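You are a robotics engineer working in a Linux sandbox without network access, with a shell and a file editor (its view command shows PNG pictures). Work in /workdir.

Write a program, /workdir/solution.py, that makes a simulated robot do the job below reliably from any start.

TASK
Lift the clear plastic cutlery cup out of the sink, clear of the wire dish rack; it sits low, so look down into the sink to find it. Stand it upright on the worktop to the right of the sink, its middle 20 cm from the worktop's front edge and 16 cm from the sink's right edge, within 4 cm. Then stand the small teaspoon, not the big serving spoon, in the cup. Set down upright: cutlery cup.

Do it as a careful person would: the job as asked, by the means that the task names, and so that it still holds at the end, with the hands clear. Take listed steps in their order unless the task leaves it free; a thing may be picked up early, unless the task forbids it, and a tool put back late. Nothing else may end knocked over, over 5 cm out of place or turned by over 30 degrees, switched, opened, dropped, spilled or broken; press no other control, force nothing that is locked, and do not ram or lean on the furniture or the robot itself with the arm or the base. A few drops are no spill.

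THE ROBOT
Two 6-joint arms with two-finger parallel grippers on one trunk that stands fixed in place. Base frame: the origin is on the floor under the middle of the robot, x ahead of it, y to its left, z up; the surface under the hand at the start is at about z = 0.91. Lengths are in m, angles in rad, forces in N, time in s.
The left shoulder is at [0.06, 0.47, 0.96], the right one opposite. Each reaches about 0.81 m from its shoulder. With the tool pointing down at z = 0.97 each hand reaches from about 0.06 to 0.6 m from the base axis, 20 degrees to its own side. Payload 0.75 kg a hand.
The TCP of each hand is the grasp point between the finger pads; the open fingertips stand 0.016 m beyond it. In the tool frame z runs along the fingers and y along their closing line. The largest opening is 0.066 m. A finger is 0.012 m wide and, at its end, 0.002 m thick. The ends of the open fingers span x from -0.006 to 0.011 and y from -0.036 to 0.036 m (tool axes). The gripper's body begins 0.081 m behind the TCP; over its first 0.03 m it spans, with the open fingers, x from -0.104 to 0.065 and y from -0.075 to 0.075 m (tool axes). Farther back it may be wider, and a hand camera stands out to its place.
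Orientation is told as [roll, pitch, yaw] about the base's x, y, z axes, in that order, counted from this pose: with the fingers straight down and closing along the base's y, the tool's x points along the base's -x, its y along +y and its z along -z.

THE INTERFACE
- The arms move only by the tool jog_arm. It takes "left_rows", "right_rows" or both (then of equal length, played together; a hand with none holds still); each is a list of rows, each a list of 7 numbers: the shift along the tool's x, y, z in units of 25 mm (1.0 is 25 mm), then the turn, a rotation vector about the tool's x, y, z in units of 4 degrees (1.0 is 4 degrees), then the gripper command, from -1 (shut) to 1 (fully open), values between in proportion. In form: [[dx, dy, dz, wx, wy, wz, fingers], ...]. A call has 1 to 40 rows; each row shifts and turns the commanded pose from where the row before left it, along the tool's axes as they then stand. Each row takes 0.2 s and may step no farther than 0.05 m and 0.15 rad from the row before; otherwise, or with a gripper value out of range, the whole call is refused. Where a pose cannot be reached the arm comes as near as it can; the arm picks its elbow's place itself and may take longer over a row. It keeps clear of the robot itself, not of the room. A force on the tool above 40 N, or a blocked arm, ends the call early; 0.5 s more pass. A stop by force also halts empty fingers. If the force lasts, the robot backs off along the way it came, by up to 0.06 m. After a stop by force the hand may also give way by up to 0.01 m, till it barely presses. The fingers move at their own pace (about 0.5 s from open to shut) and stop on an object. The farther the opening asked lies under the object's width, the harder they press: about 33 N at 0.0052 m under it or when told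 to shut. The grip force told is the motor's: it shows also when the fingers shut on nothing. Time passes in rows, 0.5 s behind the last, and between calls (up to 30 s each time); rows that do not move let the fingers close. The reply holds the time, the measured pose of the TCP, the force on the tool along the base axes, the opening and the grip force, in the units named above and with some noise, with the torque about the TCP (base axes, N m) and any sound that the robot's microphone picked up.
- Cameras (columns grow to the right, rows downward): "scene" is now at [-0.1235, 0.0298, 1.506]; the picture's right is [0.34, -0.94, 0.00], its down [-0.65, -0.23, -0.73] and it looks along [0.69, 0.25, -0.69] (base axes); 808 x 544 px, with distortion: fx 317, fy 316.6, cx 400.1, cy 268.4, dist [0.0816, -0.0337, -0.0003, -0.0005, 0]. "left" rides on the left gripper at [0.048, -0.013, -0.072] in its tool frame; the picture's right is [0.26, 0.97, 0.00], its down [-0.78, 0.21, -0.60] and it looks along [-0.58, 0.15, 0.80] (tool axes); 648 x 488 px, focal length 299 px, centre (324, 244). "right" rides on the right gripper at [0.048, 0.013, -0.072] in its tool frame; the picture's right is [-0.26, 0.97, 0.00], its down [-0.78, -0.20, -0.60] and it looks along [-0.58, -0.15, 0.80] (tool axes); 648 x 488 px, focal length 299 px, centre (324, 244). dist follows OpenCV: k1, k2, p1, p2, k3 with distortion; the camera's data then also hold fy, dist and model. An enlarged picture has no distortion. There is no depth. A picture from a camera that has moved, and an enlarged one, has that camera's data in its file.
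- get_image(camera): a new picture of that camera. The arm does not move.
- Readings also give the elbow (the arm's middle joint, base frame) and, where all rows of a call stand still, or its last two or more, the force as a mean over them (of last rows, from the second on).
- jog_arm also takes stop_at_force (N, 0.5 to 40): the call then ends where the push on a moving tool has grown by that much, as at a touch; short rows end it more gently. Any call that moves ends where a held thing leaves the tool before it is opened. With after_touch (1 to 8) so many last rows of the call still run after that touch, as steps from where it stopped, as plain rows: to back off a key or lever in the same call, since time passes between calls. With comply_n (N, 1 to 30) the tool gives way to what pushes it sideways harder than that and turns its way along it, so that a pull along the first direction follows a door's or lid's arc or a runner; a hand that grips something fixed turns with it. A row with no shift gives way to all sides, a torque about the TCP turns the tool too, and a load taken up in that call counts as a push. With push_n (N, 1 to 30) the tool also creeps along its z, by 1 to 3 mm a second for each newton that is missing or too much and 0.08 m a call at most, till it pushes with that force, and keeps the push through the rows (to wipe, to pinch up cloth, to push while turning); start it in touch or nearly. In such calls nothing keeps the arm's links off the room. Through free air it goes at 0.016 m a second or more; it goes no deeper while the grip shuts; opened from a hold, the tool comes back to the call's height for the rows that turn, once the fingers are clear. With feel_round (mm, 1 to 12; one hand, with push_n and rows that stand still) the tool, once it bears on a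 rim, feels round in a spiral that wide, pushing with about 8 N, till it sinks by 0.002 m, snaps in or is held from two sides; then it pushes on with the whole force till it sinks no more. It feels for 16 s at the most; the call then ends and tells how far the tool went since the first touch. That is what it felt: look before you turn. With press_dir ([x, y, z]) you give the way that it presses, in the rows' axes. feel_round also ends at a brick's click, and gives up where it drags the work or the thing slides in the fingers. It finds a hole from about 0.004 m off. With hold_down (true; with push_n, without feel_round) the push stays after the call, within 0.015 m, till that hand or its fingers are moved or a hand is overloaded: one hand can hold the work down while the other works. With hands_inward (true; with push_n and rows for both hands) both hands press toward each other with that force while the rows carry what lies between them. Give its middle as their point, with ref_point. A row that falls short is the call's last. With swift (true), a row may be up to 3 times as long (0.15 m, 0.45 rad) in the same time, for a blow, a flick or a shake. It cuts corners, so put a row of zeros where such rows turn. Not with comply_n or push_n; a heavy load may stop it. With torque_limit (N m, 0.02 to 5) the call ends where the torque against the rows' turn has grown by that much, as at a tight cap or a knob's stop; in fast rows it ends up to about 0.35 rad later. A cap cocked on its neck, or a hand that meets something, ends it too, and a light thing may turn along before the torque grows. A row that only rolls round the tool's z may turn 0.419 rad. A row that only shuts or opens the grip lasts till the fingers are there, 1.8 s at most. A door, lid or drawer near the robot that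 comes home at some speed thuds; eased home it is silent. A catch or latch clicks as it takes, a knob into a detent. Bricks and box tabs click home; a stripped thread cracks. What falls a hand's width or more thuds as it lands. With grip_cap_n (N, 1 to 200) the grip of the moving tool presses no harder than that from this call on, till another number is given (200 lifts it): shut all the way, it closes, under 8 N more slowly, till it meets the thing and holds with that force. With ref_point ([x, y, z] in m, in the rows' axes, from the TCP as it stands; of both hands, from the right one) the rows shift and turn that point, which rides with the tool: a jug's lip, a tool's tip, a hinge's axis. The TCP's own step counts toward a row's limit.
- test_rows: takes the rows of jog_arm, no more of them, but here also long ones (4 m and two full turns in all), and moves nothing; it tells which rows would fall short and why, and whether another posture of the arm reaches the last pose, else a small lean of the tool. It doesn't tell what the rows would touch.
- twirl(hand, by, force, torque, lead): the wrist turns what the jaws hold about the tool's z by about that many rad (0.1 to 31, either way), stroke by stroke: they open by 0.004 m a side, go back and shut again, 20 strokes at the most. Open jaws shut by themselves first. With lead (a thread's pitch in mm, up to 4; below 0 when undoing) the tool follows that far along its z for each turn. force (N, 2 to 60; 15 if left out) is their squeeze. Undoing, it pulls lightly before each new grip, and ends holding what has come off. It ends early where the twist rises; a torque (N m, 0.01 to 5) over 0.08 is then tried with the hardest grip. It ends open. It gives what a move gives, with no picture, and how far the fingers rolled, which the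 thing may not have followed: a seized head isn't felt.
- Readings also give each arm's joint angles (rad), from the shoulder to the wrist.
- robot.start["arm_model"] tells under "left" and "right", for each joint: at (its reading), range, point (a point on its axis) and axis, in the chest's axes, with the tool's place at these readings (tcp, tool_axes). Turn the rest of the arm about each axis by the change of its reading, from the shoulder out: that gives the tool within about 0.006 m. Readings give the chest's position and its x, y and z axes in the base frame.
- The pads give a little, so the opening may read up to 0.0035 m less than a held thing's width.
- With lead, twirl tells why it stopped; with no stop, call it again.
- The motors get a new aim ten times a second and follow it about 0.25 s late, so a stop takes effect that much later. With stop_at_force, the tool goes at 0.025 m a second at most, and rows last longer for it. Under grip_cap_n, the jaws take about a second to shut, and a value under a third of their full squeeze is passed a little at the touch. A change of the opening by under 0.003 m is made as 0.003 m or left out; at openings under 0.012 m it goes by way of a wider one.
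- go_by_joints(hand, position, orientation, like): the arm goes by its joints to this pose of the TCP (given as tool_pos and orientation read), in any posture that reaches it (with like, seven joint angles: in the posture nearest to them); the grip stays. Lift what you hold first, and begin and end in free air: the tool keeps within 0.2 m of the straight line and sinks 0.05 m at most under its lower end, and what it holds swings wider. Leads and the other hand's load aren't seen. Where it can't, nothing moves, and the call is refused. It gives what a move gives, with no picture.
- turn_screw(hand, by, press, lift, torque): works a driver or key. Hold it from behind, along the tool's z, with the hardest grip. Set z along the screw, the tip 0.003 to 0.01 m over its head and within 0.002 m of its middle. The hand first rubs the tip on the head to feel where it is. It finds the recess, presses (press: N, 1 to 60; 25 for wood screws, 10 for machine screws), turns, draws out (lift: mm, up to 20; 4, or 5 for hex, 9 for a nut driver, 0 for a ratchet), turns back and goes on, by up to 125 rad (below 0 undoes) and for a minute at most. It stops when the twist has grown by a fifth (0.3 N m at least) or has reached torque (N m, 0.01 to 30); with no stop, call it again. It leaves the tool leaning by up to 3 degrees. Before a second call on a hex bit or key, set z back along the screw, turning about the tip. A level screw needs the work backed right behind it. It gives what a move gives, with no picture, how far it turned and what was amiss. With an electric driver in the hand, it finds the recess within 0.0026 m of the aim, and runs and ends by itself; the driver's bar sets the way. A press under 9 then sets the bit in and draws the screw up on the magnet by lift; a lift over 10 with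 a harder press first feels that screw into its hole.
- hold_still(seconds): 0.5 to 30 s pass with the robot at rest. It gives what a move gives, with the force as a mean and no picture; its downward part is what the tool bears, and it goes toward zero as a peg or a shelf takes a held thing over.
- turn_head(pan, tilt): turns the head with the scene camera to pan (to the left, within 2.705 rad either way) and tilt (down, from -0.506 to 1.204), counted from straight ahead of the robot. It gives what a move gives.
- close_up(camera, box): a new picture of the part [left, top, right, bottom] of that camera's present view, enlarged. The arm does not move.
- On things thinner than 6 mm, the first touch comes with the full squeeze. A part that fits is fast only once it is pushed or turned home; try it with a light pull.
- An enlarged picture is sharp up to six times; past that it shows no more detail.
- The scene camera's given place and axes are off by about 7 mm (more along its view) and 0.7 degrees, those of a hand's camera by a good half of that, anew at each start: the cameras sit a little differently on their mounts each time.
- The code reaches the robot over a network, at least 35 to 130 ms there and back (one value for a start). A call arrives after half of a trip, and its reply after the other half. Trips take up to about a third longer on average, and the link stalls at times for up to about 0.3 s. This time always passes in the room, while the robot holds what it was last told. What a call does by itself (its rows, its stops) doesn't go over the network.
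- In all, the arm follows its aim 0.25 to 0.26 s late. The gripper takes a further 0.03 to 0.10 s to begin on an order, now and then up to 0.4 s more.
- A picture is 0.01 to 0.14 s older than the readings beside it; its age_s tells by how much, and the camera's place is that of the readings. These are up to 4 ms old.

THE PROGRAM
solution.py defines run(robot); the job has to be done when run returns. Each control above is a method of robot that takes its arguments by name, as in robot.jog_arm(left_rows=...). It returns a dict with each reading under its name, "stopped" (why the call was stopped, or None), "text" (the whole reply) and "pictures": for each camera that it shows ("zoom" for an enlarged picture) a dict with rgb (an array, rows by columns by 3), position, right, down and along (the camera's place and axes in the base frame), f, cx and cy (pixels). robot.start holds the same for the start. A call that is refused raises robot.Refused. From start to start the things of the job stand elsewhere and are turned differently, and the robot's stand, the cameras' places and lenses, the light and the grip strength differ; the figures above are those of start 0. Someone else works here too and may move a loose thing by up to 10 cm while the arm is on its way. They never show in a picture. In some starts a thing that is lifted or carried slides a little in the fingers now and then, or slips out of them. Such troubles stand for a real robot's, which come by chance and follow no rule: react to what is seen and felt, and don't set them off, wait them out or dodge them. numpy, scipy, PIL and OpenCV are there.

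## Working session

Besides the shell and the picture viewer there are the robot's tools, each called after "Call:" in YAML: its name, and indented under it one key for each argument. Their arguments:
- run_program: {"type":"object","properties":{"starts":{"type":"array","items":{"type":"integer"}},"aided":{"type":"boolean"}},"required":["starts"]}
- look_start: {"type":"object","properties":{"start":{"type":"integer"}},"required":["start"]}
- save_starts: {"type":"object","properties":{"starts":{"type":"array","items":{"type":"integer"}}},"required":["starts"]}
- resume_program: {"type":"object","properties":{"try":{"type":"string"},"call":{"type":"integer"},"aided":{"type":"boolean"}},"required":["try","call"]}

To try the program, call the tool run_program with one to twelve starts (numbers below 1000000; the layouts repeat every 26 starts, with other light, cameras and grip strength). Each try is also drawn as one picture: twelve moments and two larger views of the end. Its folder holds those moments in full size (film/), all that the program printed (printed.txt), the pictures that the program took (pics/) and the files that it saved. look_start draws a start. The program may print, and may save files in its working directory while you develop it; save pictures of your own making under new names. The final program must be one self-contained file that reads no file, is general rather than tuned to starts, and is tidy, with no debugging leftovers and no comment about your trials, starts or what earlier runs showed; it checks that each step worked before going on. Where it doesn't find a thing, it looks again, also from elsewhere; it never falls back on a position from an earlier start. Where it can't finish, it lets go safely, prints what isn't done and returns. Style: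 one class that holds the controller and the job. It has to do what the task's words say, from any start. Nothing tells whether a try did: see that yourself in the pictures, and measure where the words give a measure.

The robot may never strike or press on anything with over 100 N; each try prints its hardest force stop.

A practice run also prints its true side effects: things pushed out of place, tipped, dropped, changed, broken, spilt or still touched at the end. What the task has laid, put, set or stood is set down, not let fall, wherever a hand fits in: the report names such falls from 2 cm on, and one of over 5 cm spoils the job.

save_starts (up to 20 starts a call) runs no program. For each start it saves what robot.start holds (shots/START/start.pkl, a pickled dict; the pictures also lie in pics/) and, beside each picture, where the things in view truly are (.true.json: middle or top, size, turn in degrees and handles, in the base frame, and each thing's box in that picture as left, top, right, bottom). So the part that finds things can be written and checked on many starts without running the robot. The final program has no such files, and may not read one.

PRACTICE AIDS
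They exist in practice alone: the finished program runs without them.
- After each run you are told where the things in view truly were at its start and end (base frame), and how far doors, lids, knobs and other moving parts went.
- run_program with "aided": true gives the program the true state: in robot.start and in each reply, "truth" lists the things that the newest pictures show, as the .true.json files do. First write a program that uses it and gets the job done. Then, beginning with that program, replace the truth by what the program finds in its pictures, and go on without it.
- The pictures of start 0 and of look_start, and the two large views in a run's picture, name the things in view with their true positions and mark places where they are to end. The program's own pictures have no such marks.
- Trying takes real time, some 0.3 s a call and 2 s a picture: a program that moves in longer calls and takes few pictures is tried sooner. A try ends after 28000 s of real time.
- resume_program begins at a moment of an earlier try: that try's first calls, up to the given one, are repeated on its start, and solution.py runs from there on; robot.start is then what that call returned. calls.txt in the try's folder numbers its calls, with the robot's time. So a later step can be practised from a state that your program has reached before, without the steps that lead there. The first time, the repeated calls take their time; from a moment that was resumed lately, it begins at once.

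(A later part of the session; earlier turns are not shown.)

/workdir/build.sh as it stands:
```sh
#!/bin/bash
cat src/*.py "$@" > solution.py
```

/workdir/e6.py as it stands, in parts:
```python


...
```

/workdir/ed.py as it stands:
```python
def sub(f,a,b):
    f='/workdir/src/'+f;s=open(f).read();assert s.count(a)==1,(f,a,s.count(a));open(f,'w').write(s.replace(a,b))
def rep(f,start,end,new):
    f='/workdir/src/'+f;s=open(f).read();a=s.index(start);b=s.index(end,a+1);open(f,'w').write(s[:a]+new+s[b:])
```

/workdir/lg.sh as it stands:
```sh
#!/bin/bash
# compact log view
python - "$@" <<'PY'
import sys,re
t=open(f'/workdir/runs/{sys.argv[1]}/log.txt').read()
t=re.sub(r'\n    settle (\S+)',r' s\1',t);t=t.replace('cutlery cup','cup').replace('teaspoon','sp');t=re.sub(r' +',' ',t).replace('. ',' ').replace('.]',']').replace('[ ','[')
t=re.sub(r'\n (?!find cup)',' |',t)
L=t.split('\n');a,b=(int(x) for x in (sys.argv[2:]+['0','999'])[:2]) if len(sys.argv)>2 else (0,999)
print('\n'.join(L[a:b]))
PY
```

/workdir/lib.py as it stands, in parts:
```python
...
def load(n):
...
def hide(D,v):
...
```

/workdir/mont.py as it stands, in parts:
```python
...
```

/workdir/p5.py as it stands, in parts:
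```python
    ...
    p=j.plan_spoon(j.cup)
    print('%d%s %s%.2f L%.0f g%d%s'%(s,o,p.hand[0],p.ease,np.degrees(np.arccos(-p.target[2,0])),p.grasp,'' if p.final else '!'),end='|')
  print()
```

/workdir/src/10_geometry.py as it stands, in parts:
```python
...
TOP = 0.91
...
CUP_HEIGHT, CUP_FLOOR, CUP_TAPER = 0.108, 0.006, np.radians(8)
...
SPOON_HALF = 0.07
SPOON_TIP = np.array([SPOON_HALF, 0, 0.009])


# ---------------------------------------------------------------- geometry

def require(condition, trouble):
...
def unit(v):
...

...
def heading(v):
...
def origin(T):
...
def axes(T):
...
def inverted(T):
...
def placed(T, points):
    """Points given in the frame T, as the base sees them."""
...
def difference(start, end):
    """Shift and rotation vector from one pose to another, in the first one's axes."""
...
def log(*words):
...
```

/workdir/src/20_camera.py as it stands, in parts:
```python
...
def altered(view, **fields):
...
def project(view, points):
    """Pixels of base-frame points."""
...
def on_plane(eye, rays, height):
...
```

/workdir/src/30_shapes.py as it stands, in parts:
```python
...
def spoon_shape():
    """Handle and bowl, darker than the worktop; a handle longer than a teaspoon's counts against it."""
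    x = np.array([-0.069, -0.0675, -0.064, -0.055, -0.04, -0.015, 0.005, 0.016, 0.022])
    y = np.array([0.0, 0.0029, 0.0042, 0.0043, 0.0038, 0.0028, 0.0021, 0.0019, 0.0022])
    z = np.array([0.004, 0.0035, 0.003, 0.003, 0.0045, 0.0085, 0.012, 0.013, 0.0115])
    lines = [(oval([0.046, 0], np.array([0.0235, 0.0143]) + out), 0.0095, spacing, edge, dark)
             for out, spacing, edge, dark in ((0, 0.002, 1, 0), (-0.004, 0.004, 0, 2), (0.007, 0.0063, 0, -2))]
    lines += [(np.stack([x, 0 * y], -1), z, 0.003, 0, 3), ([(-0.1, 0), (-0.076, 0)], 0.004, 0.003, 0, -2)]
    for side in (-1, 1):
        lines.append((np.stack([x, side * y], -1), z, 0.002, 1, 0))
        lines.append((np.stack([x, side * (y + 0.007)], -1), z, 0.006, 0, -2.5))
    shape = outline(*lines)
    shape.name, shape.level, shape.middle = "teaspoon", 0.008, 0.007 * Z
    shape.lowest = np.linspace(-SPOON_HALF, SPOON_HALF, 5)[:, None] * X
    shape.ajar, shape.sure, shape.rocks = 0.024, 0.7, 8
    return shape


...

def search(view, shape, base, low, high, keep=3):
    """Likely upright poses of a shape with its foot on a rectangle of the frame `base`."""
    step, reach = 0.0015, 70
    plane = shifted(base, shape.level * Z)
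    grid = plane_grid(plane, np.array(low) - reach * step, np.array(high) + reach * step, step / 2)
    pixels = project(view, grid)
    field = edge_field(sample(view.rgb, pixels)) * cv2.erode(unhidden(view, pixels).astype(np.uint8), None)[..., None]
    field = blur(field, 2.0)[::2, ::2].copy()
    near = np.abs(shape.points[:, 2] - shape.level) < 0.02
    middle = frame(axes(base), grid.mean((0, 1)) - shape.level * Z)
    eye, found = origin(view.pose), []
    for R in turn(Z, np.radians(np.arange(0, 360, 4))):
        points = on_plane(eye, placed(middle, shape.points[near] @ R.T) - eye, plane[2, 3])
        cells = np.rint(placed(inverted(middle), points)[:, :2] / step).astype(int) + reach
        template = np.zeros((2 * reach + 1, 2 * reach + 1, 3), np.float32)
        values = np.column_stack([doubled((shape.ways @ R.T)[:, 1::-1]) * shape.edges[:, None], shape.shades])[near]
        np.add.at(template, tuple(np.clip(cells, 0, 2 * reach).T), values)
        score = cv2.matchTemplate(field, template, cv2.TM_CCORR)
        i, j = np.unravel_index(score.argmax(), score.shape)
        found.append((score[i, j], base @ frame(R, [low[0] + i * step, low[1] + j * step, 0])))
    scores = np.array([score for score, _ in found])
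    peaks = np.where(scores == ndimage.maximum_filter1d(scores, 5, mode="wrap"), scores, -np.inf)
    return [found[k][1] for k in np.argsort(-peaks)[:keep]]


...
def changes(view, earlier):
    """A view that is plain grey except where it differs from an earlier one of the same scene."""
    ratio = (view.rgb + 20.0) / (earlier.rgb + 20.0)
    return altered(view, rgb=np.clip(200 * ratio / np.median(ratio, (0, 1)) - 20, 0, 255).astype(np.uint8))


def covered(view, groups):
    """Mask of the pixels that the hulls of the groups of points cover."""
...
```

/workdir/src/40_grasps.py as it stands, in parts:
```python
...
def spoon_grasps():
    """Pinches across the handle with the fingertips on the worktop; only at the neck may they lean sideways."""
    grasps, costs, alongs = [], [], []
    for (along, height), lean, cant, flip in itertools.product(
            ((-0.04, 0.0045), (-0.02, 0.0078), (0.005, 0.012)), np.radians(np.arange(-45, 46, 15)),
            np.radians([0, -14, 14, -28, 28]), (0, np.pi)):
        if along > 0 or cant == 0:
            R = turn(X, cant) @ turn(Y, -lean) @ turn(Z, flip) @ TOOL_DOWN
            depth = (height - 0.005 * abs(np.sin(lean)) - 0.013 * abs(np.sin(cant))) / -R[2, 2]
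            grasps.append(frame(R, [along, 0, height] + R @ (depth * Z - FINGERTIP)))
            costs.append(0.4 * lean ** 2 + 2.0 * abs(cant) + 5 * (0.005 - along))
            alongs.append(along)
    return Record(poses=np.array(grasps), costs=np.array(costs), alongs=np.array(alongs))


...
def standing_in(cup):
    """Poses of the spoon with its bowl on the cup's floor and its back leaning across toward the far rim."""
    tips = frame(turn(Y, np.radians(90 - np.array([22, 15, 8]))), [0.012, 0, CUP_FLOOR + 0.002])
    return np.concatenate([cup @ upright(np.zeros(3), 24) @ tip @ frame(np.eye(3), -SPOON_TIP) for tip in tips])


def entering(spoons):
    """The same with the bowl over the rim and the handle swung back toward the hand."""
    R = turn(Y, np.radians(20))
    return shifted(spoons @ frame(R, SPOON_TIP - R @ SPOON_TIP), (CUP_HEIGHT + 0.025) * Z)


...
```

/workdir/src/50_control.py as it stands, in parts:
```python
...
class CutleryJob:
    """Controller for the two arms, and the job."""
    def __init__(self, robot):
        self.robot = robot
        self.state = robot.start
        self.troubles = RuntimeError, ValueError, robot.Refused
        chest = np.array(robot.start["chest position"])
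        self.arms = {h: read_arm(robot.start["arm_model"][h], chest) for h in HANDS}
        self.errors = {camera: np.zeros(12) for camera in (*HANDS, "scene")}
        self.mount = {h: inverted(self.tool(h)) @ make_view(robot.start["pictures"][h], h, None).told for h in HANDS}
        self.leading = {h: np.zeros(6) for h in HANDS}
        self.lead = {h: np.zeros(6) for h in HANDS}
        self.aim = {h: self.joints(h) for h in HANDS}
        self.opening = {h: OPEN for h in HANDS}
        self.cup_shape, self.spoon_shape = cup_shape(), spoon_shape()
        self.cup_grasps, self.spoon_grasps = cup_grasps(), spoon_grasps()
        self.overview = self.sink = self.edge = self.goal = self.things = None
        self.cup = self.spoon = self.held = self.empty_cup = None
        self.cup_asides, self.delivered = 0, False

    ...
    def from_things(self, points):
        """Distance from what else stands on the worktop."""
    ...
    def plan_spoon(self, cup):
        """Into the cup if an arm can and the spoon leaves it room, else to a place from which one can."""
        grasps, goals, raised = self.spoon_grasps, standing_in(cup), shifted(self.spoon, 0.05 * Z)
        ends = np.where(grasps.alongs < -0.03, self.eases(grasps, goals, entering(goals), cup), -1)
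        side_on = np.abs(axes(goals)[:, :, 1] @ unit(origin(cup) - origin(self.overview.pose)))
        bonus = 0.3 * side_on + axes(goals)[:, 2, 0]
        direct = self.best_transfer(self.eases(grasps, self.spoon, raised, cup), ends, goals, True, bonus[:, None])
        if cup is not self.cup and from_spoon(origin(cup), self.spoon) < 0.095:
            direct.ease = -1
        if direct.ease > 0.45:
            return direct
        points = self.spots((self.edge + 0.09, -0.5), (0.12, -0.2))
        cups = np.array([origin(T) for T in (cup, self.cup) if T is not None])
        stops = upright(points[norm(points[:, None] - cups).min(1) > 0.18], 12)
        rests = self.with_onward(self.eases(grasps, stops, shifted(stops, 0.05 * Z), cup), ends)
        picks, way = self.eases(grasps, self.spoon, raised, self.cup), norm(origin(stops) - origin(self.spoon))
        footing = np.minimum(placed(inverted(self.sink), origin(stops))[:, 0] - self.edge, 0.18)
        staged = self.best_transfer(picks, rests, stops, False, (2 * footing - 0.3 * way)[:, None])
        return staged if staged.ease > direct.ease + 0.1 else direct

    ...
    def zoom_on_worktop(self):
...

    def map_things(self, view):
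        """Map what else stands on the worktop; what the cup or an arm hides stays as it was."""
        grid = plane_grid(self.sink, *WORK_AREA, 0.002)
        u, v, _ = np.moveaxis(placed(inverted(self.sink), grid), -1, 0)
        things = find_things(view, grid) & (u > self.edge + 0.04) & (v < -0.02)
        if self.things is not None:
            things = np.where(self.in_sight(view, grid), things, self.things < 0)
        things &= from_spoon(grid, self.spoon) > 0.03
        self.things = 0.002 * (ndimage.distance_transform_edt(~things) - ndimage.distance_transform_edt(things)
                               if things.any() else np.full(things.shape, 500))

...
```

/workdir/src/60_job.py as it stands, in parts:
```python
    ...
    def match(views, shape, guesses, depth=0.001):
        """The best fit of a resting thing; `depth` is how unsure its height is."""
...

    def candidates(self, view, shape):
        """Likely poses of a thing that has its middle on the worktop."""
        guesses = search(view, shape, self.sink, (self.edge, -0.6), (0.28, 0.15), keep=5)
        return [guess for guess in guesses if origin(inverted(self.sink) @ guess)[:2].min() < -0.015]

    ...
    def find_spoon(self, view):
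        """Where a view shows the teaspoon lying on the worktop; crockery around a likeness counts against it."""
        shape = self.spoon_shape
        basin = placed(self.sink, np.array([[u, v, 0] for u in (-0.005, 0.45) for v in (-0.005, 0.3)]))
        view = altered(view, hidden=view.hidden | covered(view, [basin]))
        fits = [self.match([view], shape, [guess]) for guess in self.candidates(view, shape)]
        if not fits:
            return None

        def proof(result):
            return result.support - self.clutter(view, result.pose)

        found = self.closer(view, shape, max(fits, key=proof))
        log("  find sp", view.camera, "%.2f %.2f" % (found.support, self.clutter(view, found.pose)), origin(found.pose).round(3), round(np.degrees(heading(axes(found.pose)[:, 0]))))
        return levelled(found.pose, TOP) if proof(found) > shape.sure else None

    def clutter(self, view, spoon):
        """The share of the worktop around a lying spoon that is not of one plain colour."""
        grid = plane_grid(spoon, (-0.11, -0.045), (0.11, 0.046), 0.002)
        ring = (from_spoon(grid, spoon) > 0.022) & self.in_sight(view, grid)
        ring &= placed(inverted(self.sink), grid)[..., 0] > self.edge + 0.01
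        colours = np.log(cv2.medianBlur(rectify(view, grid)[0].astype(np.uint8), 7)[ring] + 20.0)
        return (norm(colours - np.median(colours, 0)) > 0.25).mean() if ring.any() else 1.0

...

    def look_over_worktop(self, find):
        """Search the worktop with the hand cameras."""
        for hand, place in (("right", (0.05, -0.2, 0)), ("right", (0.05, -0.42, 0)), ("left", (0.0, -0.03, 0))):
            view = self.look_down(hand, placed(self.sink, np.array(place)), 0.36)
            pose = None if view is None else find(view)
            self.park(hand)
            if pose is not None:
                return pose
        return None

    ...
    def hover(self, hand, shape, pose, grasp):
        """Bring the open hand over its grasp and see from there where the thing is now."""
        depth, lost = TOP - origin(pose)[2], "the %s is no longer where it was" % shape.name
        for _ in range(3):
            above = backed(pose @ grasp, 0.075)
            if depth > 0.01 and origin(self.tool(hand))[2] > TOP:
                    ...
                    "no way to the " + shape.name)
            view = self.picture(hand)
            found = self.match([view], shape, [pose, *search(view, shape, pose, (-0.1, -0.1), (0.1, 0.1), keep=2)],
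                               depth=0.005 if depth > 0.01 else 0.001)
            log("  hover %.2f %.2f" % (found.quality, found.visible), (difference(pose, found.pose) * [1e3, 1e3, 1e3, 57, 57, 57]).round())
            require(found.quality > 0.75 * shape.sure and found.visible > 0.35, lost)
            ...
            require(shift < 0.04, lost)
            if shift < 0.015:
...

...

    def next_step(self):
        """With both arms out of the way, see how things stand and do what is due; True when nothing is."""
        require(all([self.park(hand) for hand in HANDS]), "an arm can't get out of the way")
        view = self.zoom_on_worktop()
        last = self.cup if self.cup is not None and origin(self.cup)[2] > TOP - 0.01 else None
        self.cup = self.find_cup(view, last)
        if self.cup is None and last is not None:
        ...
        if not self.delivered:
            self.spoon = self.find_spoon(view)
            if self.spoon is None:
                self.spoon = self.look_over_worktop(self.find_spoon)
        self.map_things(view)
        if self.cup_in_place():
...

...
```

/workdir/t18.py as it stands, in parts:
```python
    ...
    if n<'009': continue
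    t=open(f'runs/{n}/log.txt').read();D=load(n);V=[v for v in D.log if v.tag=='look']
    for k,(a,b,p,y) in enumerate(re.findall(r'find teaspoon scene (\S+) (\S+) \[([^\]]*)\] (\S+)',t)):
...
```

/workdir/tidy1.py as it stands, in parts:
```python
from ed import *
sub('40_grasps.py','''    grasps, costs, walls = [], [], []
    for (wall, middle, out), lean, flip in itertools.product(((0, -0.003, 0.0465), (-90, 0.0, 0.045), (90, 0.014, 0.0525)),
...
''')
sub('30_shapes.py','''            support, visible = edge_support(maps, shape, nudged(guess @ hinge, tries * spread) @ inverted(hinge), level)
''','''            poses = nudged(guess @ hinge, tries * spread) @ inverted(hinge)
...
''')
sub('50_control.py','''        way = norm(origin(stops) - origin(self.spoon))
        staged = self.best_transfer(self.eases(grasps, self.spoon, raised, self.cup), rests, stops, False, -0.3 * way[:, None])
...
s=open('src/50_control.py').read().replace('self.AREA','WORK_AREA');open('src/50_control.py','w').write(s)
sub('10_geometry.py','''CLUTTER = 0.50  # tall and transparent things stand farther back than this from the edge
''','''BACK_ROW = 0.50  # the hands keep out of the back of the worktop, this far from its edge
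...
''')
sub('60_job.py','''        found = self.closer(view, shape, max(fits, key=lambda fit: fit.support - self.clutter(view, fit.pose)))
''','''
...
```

```bash
cd /workdir && python - <<'EOF'
from ed import *
sub('40_grasps.py','[0.012, 0, CUP_FLOOR + 0.002]','[0.01, 0, CUP_FLOOR + 0.002]')
sub('40_grasps.py','(CUP_HEIGHT + 0.025) * Z','(CUP_HEIGHT + 0.035) * Z')
sub('30_shapes.py','np.linspace(-SPOON_HALF, SPOON_HALF, 5)','np.linspace(-SPOON_HALF, SPOON_HALF + 0.01, 6)')
sub('50_control.py','''        bonus = 0.3 * side_on + axes(goals)[:, 2, 0]
''','''        toward_wall = np.cos(4 * heading(axes(inverted(cup) @ goals)[..., 0]))
        bonus = 0.3 * side_on + 0.2 * toward_wall + axes(goals)[:, 2, 0]
''')
s=open('/workdir/p5.py').read()
s=s.replace("g%d%s'%","g%d h%d%s'%").replace("p.grasp,''","p.grasp,round((np.degrees(heading(axes(inverted(j.cup)@p.target)[:,0]))+45)%90-45),''")
open('/workdir/p5.py','w').write(s)
# detection
sub('60_job.py','''        fits = [self.match([view], shape, [guess]) for guess in self.candidates(view, shape)]
        if not fits:
''','''        fits = [self.match([view], shape, [guess]) for guess in self.candidates(view, shape)
                if self.from_things(origin(guess)) > 0]
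        if not fits:
''')
sub('60_job.py','''    def clutter(self, view, spoon):''','''    def locate_spoon(self, view):
        """Look for the spoon in the scene camera's view, then in what has darkened there, then with the hands."""
        darkened = altered(view, rgb=np.minimum(changes(view, self.first_look).rgb, UNCHANGED))
        for picture in (view, darkened):
            spoon = self.find_spoon(picture)
            if spoon is not None:
                return spoon
        return self.look_over_worktop(self.find_spoon)

    def clutter(self, view, spoon):''')
sub('60_job.py','''            self.spoon = self.find_spoon(view)
            if self.spoon is None:
                self.spoon = self.look_over_worktop(self.find_spoon)
''','''            self.spoon = self.locate_spoon(view)
''')
sub('60_job.py','''        view = self.zoom_on_worktop()
        last =''','''        view = self.zoom_on_worktop()
        self.first_look = self.first_look or view
        last =''')
sub('50_control.py','self.overview = self.sink = ','self.overview = self.first_look = self.sink = ')
sub('30_shapes.py','''    return altered(view, rgb=np.clip(200 * ratio / np.median(ratio, (0, 1)) - 20, 0, 255).astype(np.uint8))
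''','''    grey = (UNCHANGED + 20) * ratio / np.median(ratio, (0, 1)) - 20
    return altered(view, rgb=np.clip(grey, 0, 255).astype(np.uint8))
''')
sub('10_geometry.py','''SPOON_TIP = np.array([SPOON_HALF, 0, 0.009])
''','''SPOON_TIP = np.array([SPOON_HALF, 0, 0.009])

# The grey of a comparison of two pictures where they are alike.
UNCHANGED = 180
''')
EOF
python p5.py; cat > t20.py <<'EOF'
from lib import *
import lib
class R_: Refused=KeyError
def job(D):
    r=R_();r.start=pickle.load(open('shots/0/start.pkl','rb'));j=CutleryJob(r)
    j.sink,j.edge,j.goal,j.errors,j.arms=D.sink,D.edge,D.goal,D.errors,D.arms;j.closer=lambda v,s,f:f;return j
lib.log=lambda *w:print(*w,end=' ')
for n in sys.argv[1:]:
    D=load(n);j=job(D);V=[(i,hide(D,v)) for i,v in enumerate(D.log) if v.tag=='next_step'];first=V[0][1]
    j.spoon=None;j.map_things(first);j.spoon=j.find_spoon(first);j.map_things(first);print()
    for i,v in V[1:8]:
        j.cup=D.log[i+2].cup if i+2<len(D.log) else v.cup
        print(n[9:],i,end='');j.find_spoon(v);j.find_spoon(altered(v,rgb=np.minimum(changes(v,first).rgb,UNCHANGED)));print()
    for i,v in [(i,v) for i,v in enumerate(D.log) if v.tag=='look_over_worktop'][:6]:
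        j.cup=v.cup;print(i,end='');j.find_spoon(hide(D,v));print()
EOF
python t20.py 018_start292 | sed 's/find sp //g;s/  */ /g'
```

```text
0*0.75 r0.74 L22 g11 h0|1*0.50 r0.74 L22 g11 h0|2*0.71 r0.74 L22 g11 h0|3*0.75 l0.71 L22 g11 h0|4*0.75 r0.74 L22 g11 h0|5 l0.75 L8 g11 h0|6*0.75 r0.71 L22 g11 h0|7*0.63 r0.57 L15 g8 h0|8 r0.72 L22 g11 h0|9*0.59 r0.57 L8 g9 h0|10*0.72 l0.71 L22 g11 h0|11 r0.75 L15 g11 h0|12*0.75 r0.74 L22 g11 h0|13*0.75 r0.74 L22 g11 h0|14 r0.53 L8 g8 h-15|15*0.67 r0.69 L8 g10 h0|16 r0.75 L8 g11 h0|17 r0.57 L15 g8 h0|18*0.63 r0.57 L15 g8 h0|19 r0.56 L22 g8 h0|20 r0.57 L15 g8 h0|21 r0.69 L8 g10 h0|22 r0.53 L15 g8 h0|23*0.61 r0.57 L15 g8 h0|24*0.75 r0.74 L22 g11 h0|25 r0.51 L22 g8 h0|
 scene 1.37 0.07 [ 0.45 -0.249 0.91 ] 154 
292 15 scene 1.14 0.01 [ 0.466 -0.383 0.911] 97 scene 1.18 0.00 [ 0.466 -0.381 0.911] 96 
292 24 scene 1.13 0.01 [ 0.467 -0.383 0.911] 97 scene 1.17 0.00 [ 0.466 -0.382 0.911] 96 
292 32 scene 1.13 0.01 [ 0.466 -0.383 0.911] 97 scene 1.16 0.00 [ 0.466 -0.382 0.911] 96 
292 37 scene 0.92 0.34 [ 0.539 -0.285 0.91 ] -174 scene 1.03 0.17 [ 0.54 -0.288 0.911] -170 
292 42 scene 0.61 0.56 [ 0.589 -0.561 0.91 ] 124 scene 1.02 0.22 [ 0.556 -0.292 0.911] -167 
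292 49 scene 0.63 0.54 [ 0.577 -0.503 0.91 ] -100 scene 1.02 0.22 [ 0.556 -0.292 0.911] -167 
292 61 scene 0.92 0.49 [ 0.555 -0.289 0.911] -162 scene 1.02 0.00 [ 0.555 -0.289 0.911] -162 
46 right 0.84 0.44 [ 0.58 -0.505 0.911] -99 
47 right 0.74 0.41 [ 0.57 -0.509 0.91 ] -86 
48 left 0.68 0.09 [ 0.614 -0.413 0.91 ] -129 
53 right 0.80 0.37 [ 0.58 -0.493 0.91 ] 80 
54 right 0.72 0.43 [ 0.57 -0.509 0.91 ] -86 
55 left 0.43 0.26 [ 0.64 -0.5 0.911] -57 
```

```bash
cd /workdir && python - <<'EOF'
s=open('/workdir/p5.py').read()
s=s[:s.index("    print('%d%s")]+"    print('%d:%.1f'%(s,abs(p.target[:3,1]@unit(j.goal-[-.12,0,1.5]))),end=' ')\n"
open('/workdir/p6.py','w').write(s)
EOF
python p6.py; ./build.sh e6.py; python -c "import solution"
```

```text
0:0.6 1:0.6 2:0.6 3:0.7 4:0.6 5:0.7 6:0.7 7:0.7 8:0.6 9:0.7 10:0.5 11:0.7 12:0.6 13:0.6 14:0.7 15:0.7 16:0.7 17:0.7 18:0.7 19:0.7 20:0.7 21:0.7 22:0.7 23:0.7 24:0.6 25:0.7 
```

Call:
run_program:
  starts: [312,313,315,317,318,321,322,328]

```text
start 312: the program ran to its end; ended at 279 s after 179 calls; force stops 0; side effects: none; picture: runs/019_start312/film.png
truly, at the start (base frame, m): cutlery cup middle [0.468, 0.162, 0.709], turned -95.0 degrees; teaspoon middle [0.361, -0.143, 0.917], turned -171.0 degrees; dishwasher power button middle [0.292, -0.205, 0.771], slid to -0.0 (shut 0.0, open 0.002); dishwasher program dial middle [0.283, -0.265, 0.777], turned to 0.0 degrees (shut 0.0, open 240.0); green mug middle [0.601, -0.246, 0.955], turned -120.0 degrees
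truly, at the end (base frame, m): cutlery cup middle [0.456, -0.097, 0.964], turned -60.0 degrees; right worktop top [0.58, -0.63, 0.91], turned -90.0 degrees; teaspoon middle [0.468, -0.076, 0.976], turned -150.0 degrees; dishwasher start button middle [0.292, -0.545, 0.771], slid to -0.0 (shut 0.0, open 0.002); side plate middle [0.65, -0.65, 0.92], turned -90.0 degrees; cream bowl middle [0.64, -0.41, 0.932], turned -90.0 degrees
truly, parts that move: dishwasher power button slides from 0 (shut) to 2 (open) mm: -0 at the start, -0 to -0 on the way, -0 at the end; dishwasher program dial turns from 0 (shut) to 240 (open) degrees: 0 at the start, 0 to 0 on the way, 0 at the end; dishwasher start button slides from 0 (shut) to 2 (open) mm: -0 at the start, -0 to -0 on the way, -0 at the end; disposer button slides from 0 (shut) to 5 (open) mm: -0 at the start, -0 to -0 on the way, -0 at the end; tap lever turns from 0 (shut) to 30 (open) degrees: -0 at the start, -0 to -0 on the way, -0 at the end; right sink cupboard door turns from 0 (shut) to 108 (open) degrees: 0 at the start, 0 to 0 on the way, 0 at the end
Done: the cutlery cup stands in its place with the teaspoon in it.

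start 313: the program ran to its end; ended at 308 s after 215 calls; force stops 0; side effects: none; picture: runs/019_start313/film.png
truly, at the start (base frame, m): cutlery cup middle [0.468, 0.162, 0.709], turned -95.0 degrees; teaspoon middle [0.547, -0.088, 0.917], turned 108.0 degrees; dishwasher power button middle [0.292, -0.205, 0.771], slid to -0.0 (shut 0.0, open 0.002); dishwasher program dial middle [0.283, -0.265, 0.777], turned to 0.0 degrees (shut 0.0, open 240.0); green mug middle [0.601, -0.246, 0.955], turned -120.0 degrees
truly, at the end (base frame, m): cutlery cup middle [0.454, -0.092, 0.964], turned -39.0 degrees; right worktop top [0.58, -0.63, 0.91], turned -90.0 degrees; teaspoon middle [0.457, -0.062, 0.978], turned -135.0 degrees; dishwasher start button middle [0.292, -0.545, 0.771], slid to -0.0 (shut 0.0, open 0.002); side plate middle [0.65, -0.65, 0.92], turned -90.0 degrees; cream bowl middle [0.64, -0.41, 0.932], turned -90.0 degrees
truly, parts that move: dishwasher power button slides from 0 (shut) to 2 (open) mm: -0 at the start, -0 to -0 on the way, -0 at the end; dishwasher program dial turns from 0 (shut) to 240 (open) degrees: 0 at the start, 0 to 0 on the way, 0 at the end; dishwasher start button slides from 0 (shut) to 2 (open) mm: -0 at the start, -0 to -0 on the way, -0 at the end; disposer button slides from 0 (shut) to 5 (open) mm: -0 at the start, -0 to -0 on the way, -0 at the end; tap lever turns from 0 (shut) to 30 (open) degrees: -0 at the start, -0 to -0 on the way, -0 at the end; temperature collar turns from 0 (shut) to 90 (open) degrees: -0 at the start, -0 to -0 on the way, -0 at the end; right sink cupboard door turns from 0 (shut) to 108 (open) degrees: 0 at the start, 0 to 0 on the way, 0 at the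 end
Setback: the teaspoon did not get to its place
Done: the cutlery cup stands in its place with the teaspoon in it.

start 315: the program ran to its end; ended at 219 s after 142 calls; force stops 0; side effects: none; picture: runs/019_start315/film.png
truly, at the start (base frame, m): cutlery cup middle [0.468, 0.362, 0.709], turned -95.0 degrees; right worktop top [0.58, -0.43, 0.91], turned -90.0 degrees; teaspoon middle [0.316, 0.057, 0.917], turned 109.0 degrees; cutlery cup top [0.471, 0.369, 0.66], turned -90.0 degrees; dishwasher start button middle [0.292, -0.345, 0.771], slid to -0.0 (shut 0.0, open 0.002); serving spoon middle [0.37, -0.758, 0.916], turned -90.0 degrees; side plate middle [0.65, -0.45, 0.92], turned -90.0 degrees; dish brush middle [0.546, 0.423, 0.722], turned -89.0 degrees
truly, at the end (base frame, m): cutlery cup middle [0.445, 0.102, 0.964], turned -90.0 degrees; right worktop top [0.58, -0.43, 0.91], turned -90.0 degrees; teaspoon middle [0.446, 0.093, 0.977], turned 88.0 degrees; serving spoon middle [0.37, -0.758, 0.916], turned -90.0 degrees; dishwasher start button middle [0.292, -0.345, 0.771], slid to -0.0 (shut 0.0, open 0.002); side plate middle [0.65, -0.45, 0.92], turned -90.0 degrees
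truly, parts that move: dishwasher start button slides from 0 (shut) to 2 (open) mm: -0 at the start, -0 to -0 on the way, -0 at the end; dishwasher program dial turns from 0 (shut) to 240 (open) degrees: 0 at the start, 0 to 0 on the way, 0 at the end; dishwasher power button slides from 0 (shut) to 2 (open) mm: -0 at the start, -0 to -0 on the way, -0 at the end; disposer button slides from 0 (shut) to 5 (open) mm: -0 at the start, -0 to -0 on the way, -0 at the end; tap lever turns from 0 (shut) to 30 (open) degrees: -0 at the start, -0 to -0 on the way, -0 at the end; temperature collar turns from 0 (shut) to 90 (open) degrees: -0 at the start, -0 to -0 on the way, -0 at the end; tap spout turns from 0 (shut) to 60 (open) degrees: 0 at the start, 0 to 0 on the way, 0 at the end; right sink cupboard door turns from 0 (shut) to 108 (open) degrees: 0 at the start, 0 to 0 on the way, 0 at the end
Done: the cutlery cup stands in its place with the teaspoon in it.

start 317: the program ran to its end; ended at 247 s after 158 calls; force stops 0; side effects: none; picture: runs/019_start317/film.png
truly, at the start (base frame, m): cutlery cup middle [0.468, 0.262, 0.709], turned -95.0 degrees; teaspoon middle [0.334, -0.06, 0.917], turned -38.0 degrees; cutlery cup top [0.471, 0.269, 0.66], turned -90.0 degrees; dishwasher power button middle [0.292, -0.105, 0.771], slid to -0.0 (shut 0.0, open 0.002); dishwasher program dial middle [0.283, -0.165, 0.777], turned to 0.0 degrees (shut 0.0, open 240.0); green mug middle [0.601, -0.146, 0.955], turned -120.0 degrees
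truly, at the end (base frame, m): cutlery cup middle [0.46, 0.007, 0.964], turned -10.0 degrees; right worktop top [0.58, -0.53, 0.91], turned -90.0 degrees; teaspoon middle [0.444, -0.01, 0.976], turned 81.0 degrees; cutlery cup top [0.453, 0.01, 0.914], turned -5.0 degrees; dishwasher start button middle [0.292, -0.445, 0.771], slid to -0.0 (shut 0.0, open 0.002); serving spoon middle [0.37, -0.858, 0.916], turned -90.0 degrees; side plate middle [0.65, -0.55, 0.92], turned -90.0 degrees
truly, parts that move: dishwasher power button slides from 0 (shut) to 2 (open) mm: -0 at the start, -0 to -0 on the way, -0 at the end; dishwasher program dial turns from 0 (shut) to 240 (open) degrees: 0 at the start, 0 to 0 on the way, 0 at the end; dishwasher start button slides from 0 (shut) to 2 (open) mm: -0 at the start, -0 to -0 on the way, -0 at the end; disposer button slides from 0 (shut) to 5 (open) mm: -0 at the start, -0 to -0 on the way, -0 at the end; tap lever turns from 0 (shut) to 30 (open) degrees: -0 at the start, -0 to -0 on the way, -0 at the end; right sink cupboard door turns from 0 (shut) to 108 (open) degrees: 0 at the start, 0 to 0 on the way, 0 at the end
Setback: the teaspoon is no longer where it was
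Done: the cutlery cup stands in its place with the teaspoon in it.

start 318: the program ran to its end; ended at 274 s after 179 calls; force stops 0; side effects: none; picture: runs/019_start318/film.png
truly, at the start (base frame, m): cutlery cup middle [0.468, 0.062, 0.709], turned -95.0 degrees; right worktop top [0.58, -0.73, 0.91], turned -90.0 degrees; teaspoon middle [0.447, -0.249, 0.917], turned 154.0 degrees; dishwasher power button middle [0.292, -0.305, 0.771], slid to -0.0 (shut 0.0, open 0.002); dishwasher program dial middle [0.283, -0.365, 0.777], turned to 0.0 degrees (shut 0.0, open 240.0); green mug middle [0.601, -0.346, 0.955], turned -120.0 degrees
truly, at the end (base frame, m): cutlery cup middle [0.456, -0.175, 0.964], turned 90.0 degrees; right worktop top [0.58, -0.73, 0.91], turned -90.0 degrees; teaspoon middle [0.444, -0.163, 0.978], turned -86.0 degrees; dishwasher start button middle [0.292, -0.645, 0.771], slid to -0.0 (shut 0.0, open 0.002); cream bowl middle [0.64, -0.51, 0.932], turned -90.0 degrees; dishwasher program dial middle [0.283, -0.365, 0.777], turned to 0.0 degrees (shut 0.0, open 240.0); green mug middle [0.601, -0.346, 0.955], turned -120.0 degrees
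truly, parts that move: dishwasher power button slides from 0 (shut) to 2 (open) mm: -0 at the start, -0 to -0 on the way, -0 at the end; dishwasher program dial turns from 0 (shut) to 240 (open) degrees: 0 at the start, 0 to 0 on the way, 0 at the end; dishwasher start button slides from 0 (shut) to 2 (open) mm: -0 at the start, -0 to -0 on the way, -0 at the end; disposer button slides from 0 (shut) to 5 (open) mm: -0 at the start, -0 to -0 on the way, -0 at the end; right sink cupboard door turns from 0 (shut) to 108 (open) degrees: 0 at the start, 0 to 0 on the way, 0 at the end; tap lever turns from 0 (shut) to 30 (open) degrees: -0 at the start, -0 to -0 on the way, -0 at the end
Done: the cutlery cup stands in its place with the teaspoon in it.

start 321: the program ran to its end; ended at 276 s after 183 calls; force stops 0; side effects: none; picture: runs/019_start321/film.png
truly, at the start (base frame, m): cutlery cup middle [0.518, 0.312, 0.709], turned -95.0 degrees; right worktop top [0.63, -0.48, 0.91], turned -90.0 degrees; teaspoon middle [0.468, -0.115, 0.917], turned -68.0 degrees; dishwasher program dial middle [0.333, -0.115, 0.777], turned to 0.0 degrees (shut 0.0, open 240.0); dishwasher power button middle [0.342, -0.055, 0.771], slid to -0.0 (shut 0.0, open 0.002); green mug middle [0.651, -0.096, 0.955], turned -120.0 degrees
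truly, at the end (base frame, m): cutlery cup middle [0.513, 0.057, 0.964], turned -11.0 degrees; right worktop top [0.63, -0.48, 0.91], turned -90.0 degrees; teaspoon middle [0.5, 0.041, 0.975], turned 103.0 degrees; serving spoon middle [0.42, -0.808, 0.916], turned -90.0 degrees; dishwasher start button middle [0.342, -0.395, 0.771], slid to -0.0 (shut 0.0, open 0.002)
truly, parts that move: dishwasher program dial turns from 0 (shut) to 240 (open) degrees: 0 at the start, 0 to 0 on the way, 0 at the end; dishwasher power button slides from 0 (shut) to 2 (open) mm: -0 at the start, -0 to -0 on the way, -0 at the end; dishwasher start button slides from 0 (shut) to 2 (open) mm: -0 at the start, -0 to -0 on the way, -0 at the end; disposer button slides from 0 (shut) to 5 (open) mm: -0 at the start, -0 to -0 on the way, -0 at the end; tap lever turns from 0 (shut) to 30 (open) degrees: -0 at the start, -0 to -0 on the way, -0 at the end; temperature collar turns from 0 (shut) to 90 (open) degrees: -0 at the start, -0 to -0 on the way, -0 at the end; right sink cupboard door turns from 0 (shut) to 108 (open) degrees: 0 at the start, 0 to 0 on the way, 0 at the end
Setback: the teaspoon did not come up
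Done: the cutlery cup stands in its place with the teaspoon in it.

start 322: the program ran to its end; ended at 470 s after 286 calls; force stops 0; side effects: none; picture: runs/019_start322/film.png
truly, at the start (base frame, m): cutlery cup middle [0.568, 0.362, 0.709], turned -95.0 degrees; right worktop top [0.68, -0.43, 0.91], turned -90.0 degrees; teaspoon middle [0.512, -0.11, 0.917], turned 15.0 degrees; dishwasher start button middle [0.392, -0.345, 0.771], slid to -0.0 (shut 0.0, open 0.002); serving spoon middle [0.47, -0.758, 0.916], turned -90.0 degrees
truly, at the end (base frame, m): cutlery cup middle [0.549, 0.113, 0.964], turned -28.0 degrees; right worktop top [0.68, -0.43, 0.91], turned -90.0 degrees; teaspoon middle [0.564, 0.125, 0.969], turned -161.0 degrees; serving spoon middle [0.47, -0.758, 0.916], turned -90.0 degrees
truly, parts that move: dishwasher start button slides from 0 (shut) to 2 (open) mm: -0 at the start, -0 to -0 on the way, -0 at the end; dishwasher program dial turns from 0 (shut) to 240 (open) degrees: 0 at the start, 0 to 0 on the way, 0 at the end; dishwasher power button slides from 0 (shut) to 2 (open) mm: -0 at the start, -0 to -0 on the way, -0 at the end; disposer button slides from 0 (shut) to 5 (open) mm: -0 at the start, -0 to -0 on the way, -0 at the end; tap lever turns from 0 (shut) to 30 (open) degrees: -0 at the start, -0 to -0 on the way, -0 at the end; right sink cupboard door turns from 0 (shut) to 108 (open) degrees: 0 at the start, 0 to 0 on the way, 0 at the end
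Setback: the teaspoon is no longer where it was
Setback: the teaspoon is no longer where it was
Setback: the teaspoon is no longer where it was
Setback: the teaspoon is no longer where it was
Setback: the teaspoon is no longer where it was
Setback: the teaspoon is no longer where it was
Done: the cutlery cup stands in its place with the teaspoon in it.

start 328: the program ran to its end; ended at 224 s after 136 calls; force stops 0; side effects: none; picture: runs/019_start328/film.png
truly, at the start (base frame, m): cutlery cup middle [0.468, 0.212, 0.709], turned -95.0 degrees; teaspoon middle [0.35, -0.157, 0.917], turned 81.0 degrees; dishwasher power button middle [0.292, -0.155, 0.771], slid to -0.0 (shut 0.0, open 0.002); dishwasher program dial middle [0.283, -0.215, 0.777], turned to 0.0 degrees (shut 0.0, open 240.0); green mug middle [0.601, -0.196, 0.955], turned -120.0 degrees
truly, at the end (base frame, m): cutlery cup middle [0.46, -0.045, 0.964], turned -30.0 degrees; right worktop top [0.58, -0.58, 0.91], turned -90.0 degrees; teaspoon middle [0.463, -0.017, 0.978], turned -116.0 degrees; dishwasher start button middle [0.292, -0.495, 0.771], slid to -0.0 (shut 0.0, open 0.002); side plate middle [0.65, -0.6, 0.92], turned -90.0 degrees
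truly, parts that move: dishwasher power button slides from 0 (shut) to 2 (open) mm: -0 at the start, -0 to -0 on the way, -0 at the end; dishwasher program dial turns from 0 (shut) to 240 (open) degrees: 0 at the start, 0 to 0 on the way, 0 at the end; dishwasher start button slides from 0 (shut) to 2 (open) mm: -0 at the start, -0 to -0 on the way, -0 at the end; disposer button slides from 0 (shut) to 5 (open) mm: -0 at the start, -0 to -0 on the way, -0 at the end; tap lever turns from 0 (shut) to 30 (open) degrees: -0 at the start, -0 to -0 on the way, -0 at the end; temperature collar turns from 0 (shut) to 90 (open) degrees: -0 at the start, -0 to -0 on the way, -0 at the end; right sink cupboard door turns from 0 (shut) to 108 (open) degrees: 0 at the start, 0 to 0 on the way, 0 at the end
Done: the cutlery cup stands in its place with the teaspoon in it.
```

```bash
cd /workdir; ./lg.sh 019_start322 | grep "^SPOON" | cut -c1-250; for s in 312 313 315 317 318 321 328; do ./lg.sh 019_start$s | grep "^SPOON.*True" | sed 's/\[\[.*|hover/hover/;s/ s-*[0-9.]*//g;s/|table.*|held/|held/' | cut -c1-200; done
```

```text
SPOON right 0.70 False 78 [[0.5, 0.0, -0.866], [0.006, 0.0, 0.018]] [0.441 -0.075 0.91 ] t 59 |hover 1.32 0.92 [4 -1 -0 -5 0 -0] s0.6 s0.9 s0.4 s-0.2 s0.6 s2.3 s3.3 s4.9 |table [-0.7 -2 2.3] |shut 0.0041 |carry 0.80 0 s-0.2 s-0.8 s0.1 s-1.0 s-1.1 s-2
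SPOON left 0.71 True 11 [[0.5, 0.0, -0.866], [-0.05, 0.0, 0.015]] [0.565 0.111 0.98 ] t 219 |hover 0.67 0.96 [-62 -59 0 2 2 120]
SPOON left 0.75 True 10 [[0.5, 0.0, -0.866], [-0.044, 0.0, 0.018]] [0.56 0.119 0.983] t 246 |hover 1.14 0.78 [-57 -98 1 -2 -4 130]
SPOON left 0.58 True 11 [[0.5, 0.0, -0.866], [-0.05, 0.0, 0.015]] [0.565 0.111 0.98 ] t 264 |hover 0.65 0.94 [-62 -59 0 2 1 120]
SPOON left 0.49 True 11 [[0.5, 0.0, -0.866], [-0.05, 0.0, 0.015]] [0.565 0.111 0.98 ] t 291 |hover 0.66 0.97 [-61 -59 -1 2 0 120]
SPOON left 0.61 True 10 [[0.5, 0.0, -0.866], [-0.044, 0.0, 0.018]] [0.56 0.119 0.983] t 319 |hover 1.10 0.81 [-52 -104 0 -14 9 -59]
SPOON left 0.43 True 11 [[0.5, 0.0, -0.866], [-0.05, 0.0, 0.015]] [0.565 0.111 0.98 ] t 337 |hover 0.67 0.97 [-64 -59 0 7 9 121]
SPOON left 0.51 False 12 [[0.707, 0.0, -0.707], [-0.048, 0.0, 0.017]] [0.531 -0.076 0.91 ] t 365 |hover 1.20 1.00 [10 0 0 17 -0 4] s0.8 s-0.1 s-1.1 s-0.6 s1.4 s2.7 s4.3 |table [1.3 -3.9 2.2] |shut 0.0068 |carry 0.79 0 s-3.1 s-4.9 s-2.3 s-1.9 s-2.7 s-
SPOON left 0.51 True 12 [[0.707, 0.0, -0.707], [-0.048, 0.0, 0.017]] [0.552 0.121 0.986] t 414 |hover 1.20 1.00 [7 0 0 18 -1 1] s-1.9 s-1.3 s-0.3 s1.1 s1.2 s2.8 |table [0.7 0.1 2 ] |shut 0.0065 |carry 1.00 55 |cup below 0.48 0.67 [-1 1 0 -1 -0 -1] |s
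SPOON right 0.74 True 11 hover 1.09 0.71 [-5 -1 -1 -8 0 -2] |table [2.1 0.4 1.7] |shut 0.0076 |carry 0.94 12 |cup below 0.35 0.84 [5 -4 0 -0 -1 -0] |spoon hidden |carry 0.94 12 |in [1.1 0.1 2.4] 0.007
SPOON right 0.66 True 11 hover 0.78 0.69 [-6 0 -1 -1 -0 2] |heldpoon 1.17 0.85 [9 -0 -1 -1 -0 0] |carry 1.00 12 |in [0.5 1 -0.1] 0.008
SPOON left 0.71 True 11 hover 1.29 0.73 [-1 -1 -1 4 1 1] |heldpoon 1.00 0.77 [-3 1 1 6 -0 0] |carry 0.82 6 |in [-0.5 -0.4 -1.9] 0.0072
SPOON left 0.75 True 11 hover 0.83 0.99 [-74 -53 3 -50 27 -50]
SPOON left 0.73 True 10 hover 1.01 1.00 [0 2 -1 2 -1 0] |heldpoon 1.09 0.78 [-1 -0 -1 1 -1 0] |carry 0.95 48 |in [-0 -1 -0.1] 0.0074
SPOON right 0.71 True 11 hover 1.67 0.55 [1 -3 0 7 -0 2] |heldpoon 1.01 0.74 [3 -0 2 -4 0 1] |carry 1.00 6 |in [-0.5 1.3 0.2] 0.0073
SPOON left 0.73 True 10 hover 1.21 1.00 [2 1 1 3 -2 0] |table [1.3 2.1 1.1] |shut 0.0074
SPOON left 0.59 True 10 hover 1.18 1.00 [2 1 1 3 -1 0] |heldpoon 1.04 0.81 [1 1 -0 9 0 -0] |carry 0.98 25 |in [-2.4 -1.6 -3.9] 0.0074
SPOON right 0.74 True 11 hover 1.52 0.69 [-2 1 -0 -1 -0 1] |heldpoon 1.06 0.85 [2 -0 -1 -1 -2 -0] |carry 1.00 12 |in [-1.4 2.1 0.3] 0.0076
```

```bash
cd /workdir && python - <<'EOF'
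from lib import *
for n in ('019_start322','019_start317'):
    D=load(n);print([(i,v.camera[0]) for i,v in enumerate(D.log) if v.tag=='hover'])
D=load('019_start322');I=[i for i,v in enumerate(D.log) if v.tag=='hover'];
E=load('019_start317');J=[i for i,v in enumerate(E.log) if v.tag=='hover']
ims=[]
for v in (D.log[I[3]],D.log[I[4]],E.log[J[-2]]):
    im=v.rgb[...,::-1].copy()
    for p in project(v,placed(v.spoon,spoon_shape().points[::3])): cv2.circle(im,tuple(int(x) for x in p),1,(0,0,255),-1)
    ims.append(cv2.resize(im,None,fx=.75,fy=.75,interpolation=cv2.INTER_AREA))
cv2.imwrite('v.png',np.hstack(ims))
EOF
```

```text
[(14, 'r'), (18, 'l'), (26, 'l'), (35, 'l'), (41, 'l'), (47, 'l'), (53, 'l'), (59, 'l'), (65, 'l'), (70, 'l'), (76, 'l')]
[(15, 'l'), (23, 'l'), (32, 'l'), (38, 'l')]
```

View /workdir/v.png

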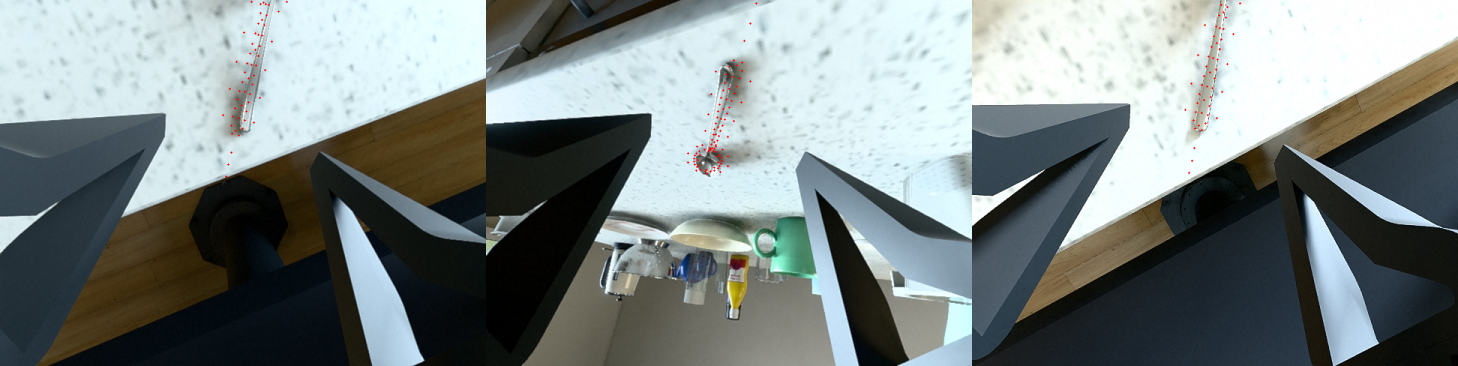

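```bash
cd /workdir && python - <<'EOF'
from ed import *
sub('60_job.py','''        shape = self.spoon_shape
        basin = placed(self.sink, np.array([[u, v, 0] for u in (-0.005, 0.45) for v in (-0.005, 0.3)]))
        view = altered(view, hidden=view.hidden | covered(view, [basin]))
''','''        shape, view = self.spoon_shape, self.worktop_only(view)
''')
sub('50_control.py','''    def map_things(self, view):''','''    def worktop_only(self, view):
        """An undistorted view in which the sink and all beyond the front edge count as hidden."""
        pixels = np.stack(np.meshgrid(*map(np.arange, view.hidden.shape[::-1])), -1)
        rays = np.dstack([(pixels - view.centre) / view.f, np.ones(view.hidden.shape)]) @ axes(view.pose).T
        rays[..., 2] = np.minimum(rays[..., 2], -0.01)
        spots = placed(inverted(self.sink), on_plane(origin(view.pose), rays, TOP))
        off = (spots[..., 0] < self.edge + 0.005) | (spots[..., :2].min(-1) > -0.005)
        return altered(view, hidden=view.hidden | off)

    def map_things(self, view):''')
sub('60_job.py','''            view = self.picture(hand)
            found = self.match([view], shape, [pose, *search(view, shape, pose, (-0.1, -0.1), (0.1, 0.1), keep=2)],
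                               depth=0.005 if depth > 0.01 else 0.001)
''','''            found = self.match_again(self.picture(hand), shape, pose, 0.005 if depth > 0.01 else 0.001)
''')
sub('60_job.py','''    def candidates(self, view, shape):''','''    def match_again(self, view, shape, pose, depth):
        """The best fit of a thing that is at `pose` or has been pushed a little way from there."""
        view = self.worktop_only(view) if shape is self.spoon_shape else view
        pushed = search(view, shape, pose, (-0.1, -0.1), (0.1, 0.1), keep=2, turns=range(-32, 33, 4))
        return self.match([view], shape, [pose, *pushed], depth)

    def candidates(self, view, shape):''')
sub('30_shapes.py','def search(view, shape, base, low, high, keep=3):','def search(view, shape, base, low, high, keep, turns=range(0, 360, 4)):')
sub('30_shapes.py','np.radians(np.arange(0, 360, 4))','np.radians(turns)')
sub('40_grasps.py','''0.4 * lean ** 2 + 2.0 * abs(cant) + 5 * (0.005 - along))''','''0.4 * lean ** 2 + 2.0 * abs(cant) + (0.005 - along) * (8 if flip else 5))''')
EOF
cat > t21.py <<'EOF'
exec(open('t20.py').read().split('lib.log=')[0])
import os
out=[]
for n in sorted(os.path.basename(os.path.dirname(f)) for f in glob.glob('runs/01[2489]*/log.pkl')):
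    D=load(n);j=job(D);H=[v for v in D.log if v.tag=='hover']
    L=[l for l in open(f'runs/{n}/log.txt') if l.startswith(('  hover','CUP','SPOON'))]
    kind=None;k=0;prev=False
    for l in L:
        if not l.startswith('  h'): kind=l[0];prev=False;continue
        v=hide(D,H[k]);k+=1
        if prev: continue
        prev=True
        sh,pose=(j.cup_shape,v.cup) if kind=='C' else (j.spoon_shape,v.spoon)
        f=j.match_again(v,sh,pose,.005 if origin(pose)[2]<.8 else .001)
        d=difference(pose,f.pose)*[1e3,1e3,1e3,57,57,57];w=l.replace('[',' ').replace(']',' ').split();q=float(w[1]);o=np.array(w[3:9],float)
        out.append((kind,f.quality,f.visible,np.abs(d[:2]).max()))
        if np.abs(d-o)[[0,1,5]].max()>4 or np.abs(d[:2]).max()>15: print(n[9:],kind,'%.2f'%q,o[[0,1,5]].astype(int),'-> %.2f %.2f'%(f.quality,f.visible),d[[0,1,5]].round().astype(int))
for kd in 'CS':
    a=np.array([o[1:] for o in out if o[0]==kd and o[3]<15]);print(kd,len(a),a.min(0).round(2),np.median(a,0).round(2))
EOF
python t21.py; python p5.py
```

```text
76 C 0.39 [ 62 -25   0] -> 0.39 0.63 [ 62 -25   0]
86 S 1.26 [-74   0   1] -> 1.26 0.71 [-74   0   1]
176 C 0.47 [ 90 -14   2] -> 0.47 0.83 [ 90 -14   2]
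286 C 0.50 [  5 -55   0] -> 0.50 0.81 [  5 -55   0]
289 S 0.91 [ 34  57 -24] -> 0.95 0.48 [-57  31  -3]
292 S 0.56 [ -9  21 130] -> 0.65 0.75 [  80 -118   32]
300 S 1.15 [88  5  2] -> 1.15 1.00 [88  5  2]
300 S 1.14 [-3  2  0] -> 1.11 0.77 [-10  -3  -3]
317 S 0.83 [-74 -53 -50] -> 1.05 0.58 [-6  1 -1]
322 S 0.67 [-62 -59 120] -> 0.80 0.64 [-2 -2 -3]
322 S 1.14 [-57 -98 130] -> 0.78 1.00 [2 3 0]
322 S 0.65 [-62 -59 120] -> 0.82 0.59 [-2 -1 -3]
322 S 0.66 [-61 -59 120] -> 0.80 0.62 [-3 -1 -3]
322 S 1.10 [ -52 -104  -59] -> 0.79 1.00 [3 3 0]
322 S 0.67 [-64 -59 121] -> 0.85 0.58 [-2 -2 -3]
C 71 [0.44 0.55 0.04] [0.7  0.74 1.84]
S 73 [0.75 0.53 0.57] [1.21 0.95 2.72]
0*0.75 r0.68 L22 g11 h0|1*0.50 r0.68 L22 g11 h0|2*0.66 r0.68 L22 g11 h0|3*0.75 l0.69 L22 g10 h0|4*0.75 r0.68 L22 g11 h0|5 l0.73 L8 g10 h0|6*0.75 r0.69 L22 g10 h0|7*0.63 r0.57 L15 g8 h0|8 r0.66 L22 g11 h0|9*0.59 r0.53 L8 g8 h0|10*0.65 l0.65 L22 g11 h0|11 r0.75 L15 g10 h0|12*0.75 r0.68 L22 g11 h0|13*0.75 r0.68 L22 g11 h0|14 r0.53 L8 g8 h-15|15*0.67 r0.69 L8 g10 h0|16 r0.72 L22 g10 h-15|17 r0.57 L15 g8 h0|18*0.63 r0.57 L15 g8 h0|19 r0.56 L22 g8 h0|20 r0.57 L15 g8 h0|21 r0.69 L8 g10 h0|22 r0.53 L15 g8 h0|23*0.61 r0.57 L15 g8 h0|24*0.75 r0.68 L22 g11 h0|25 r0.51 L22 g8 h0|
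```

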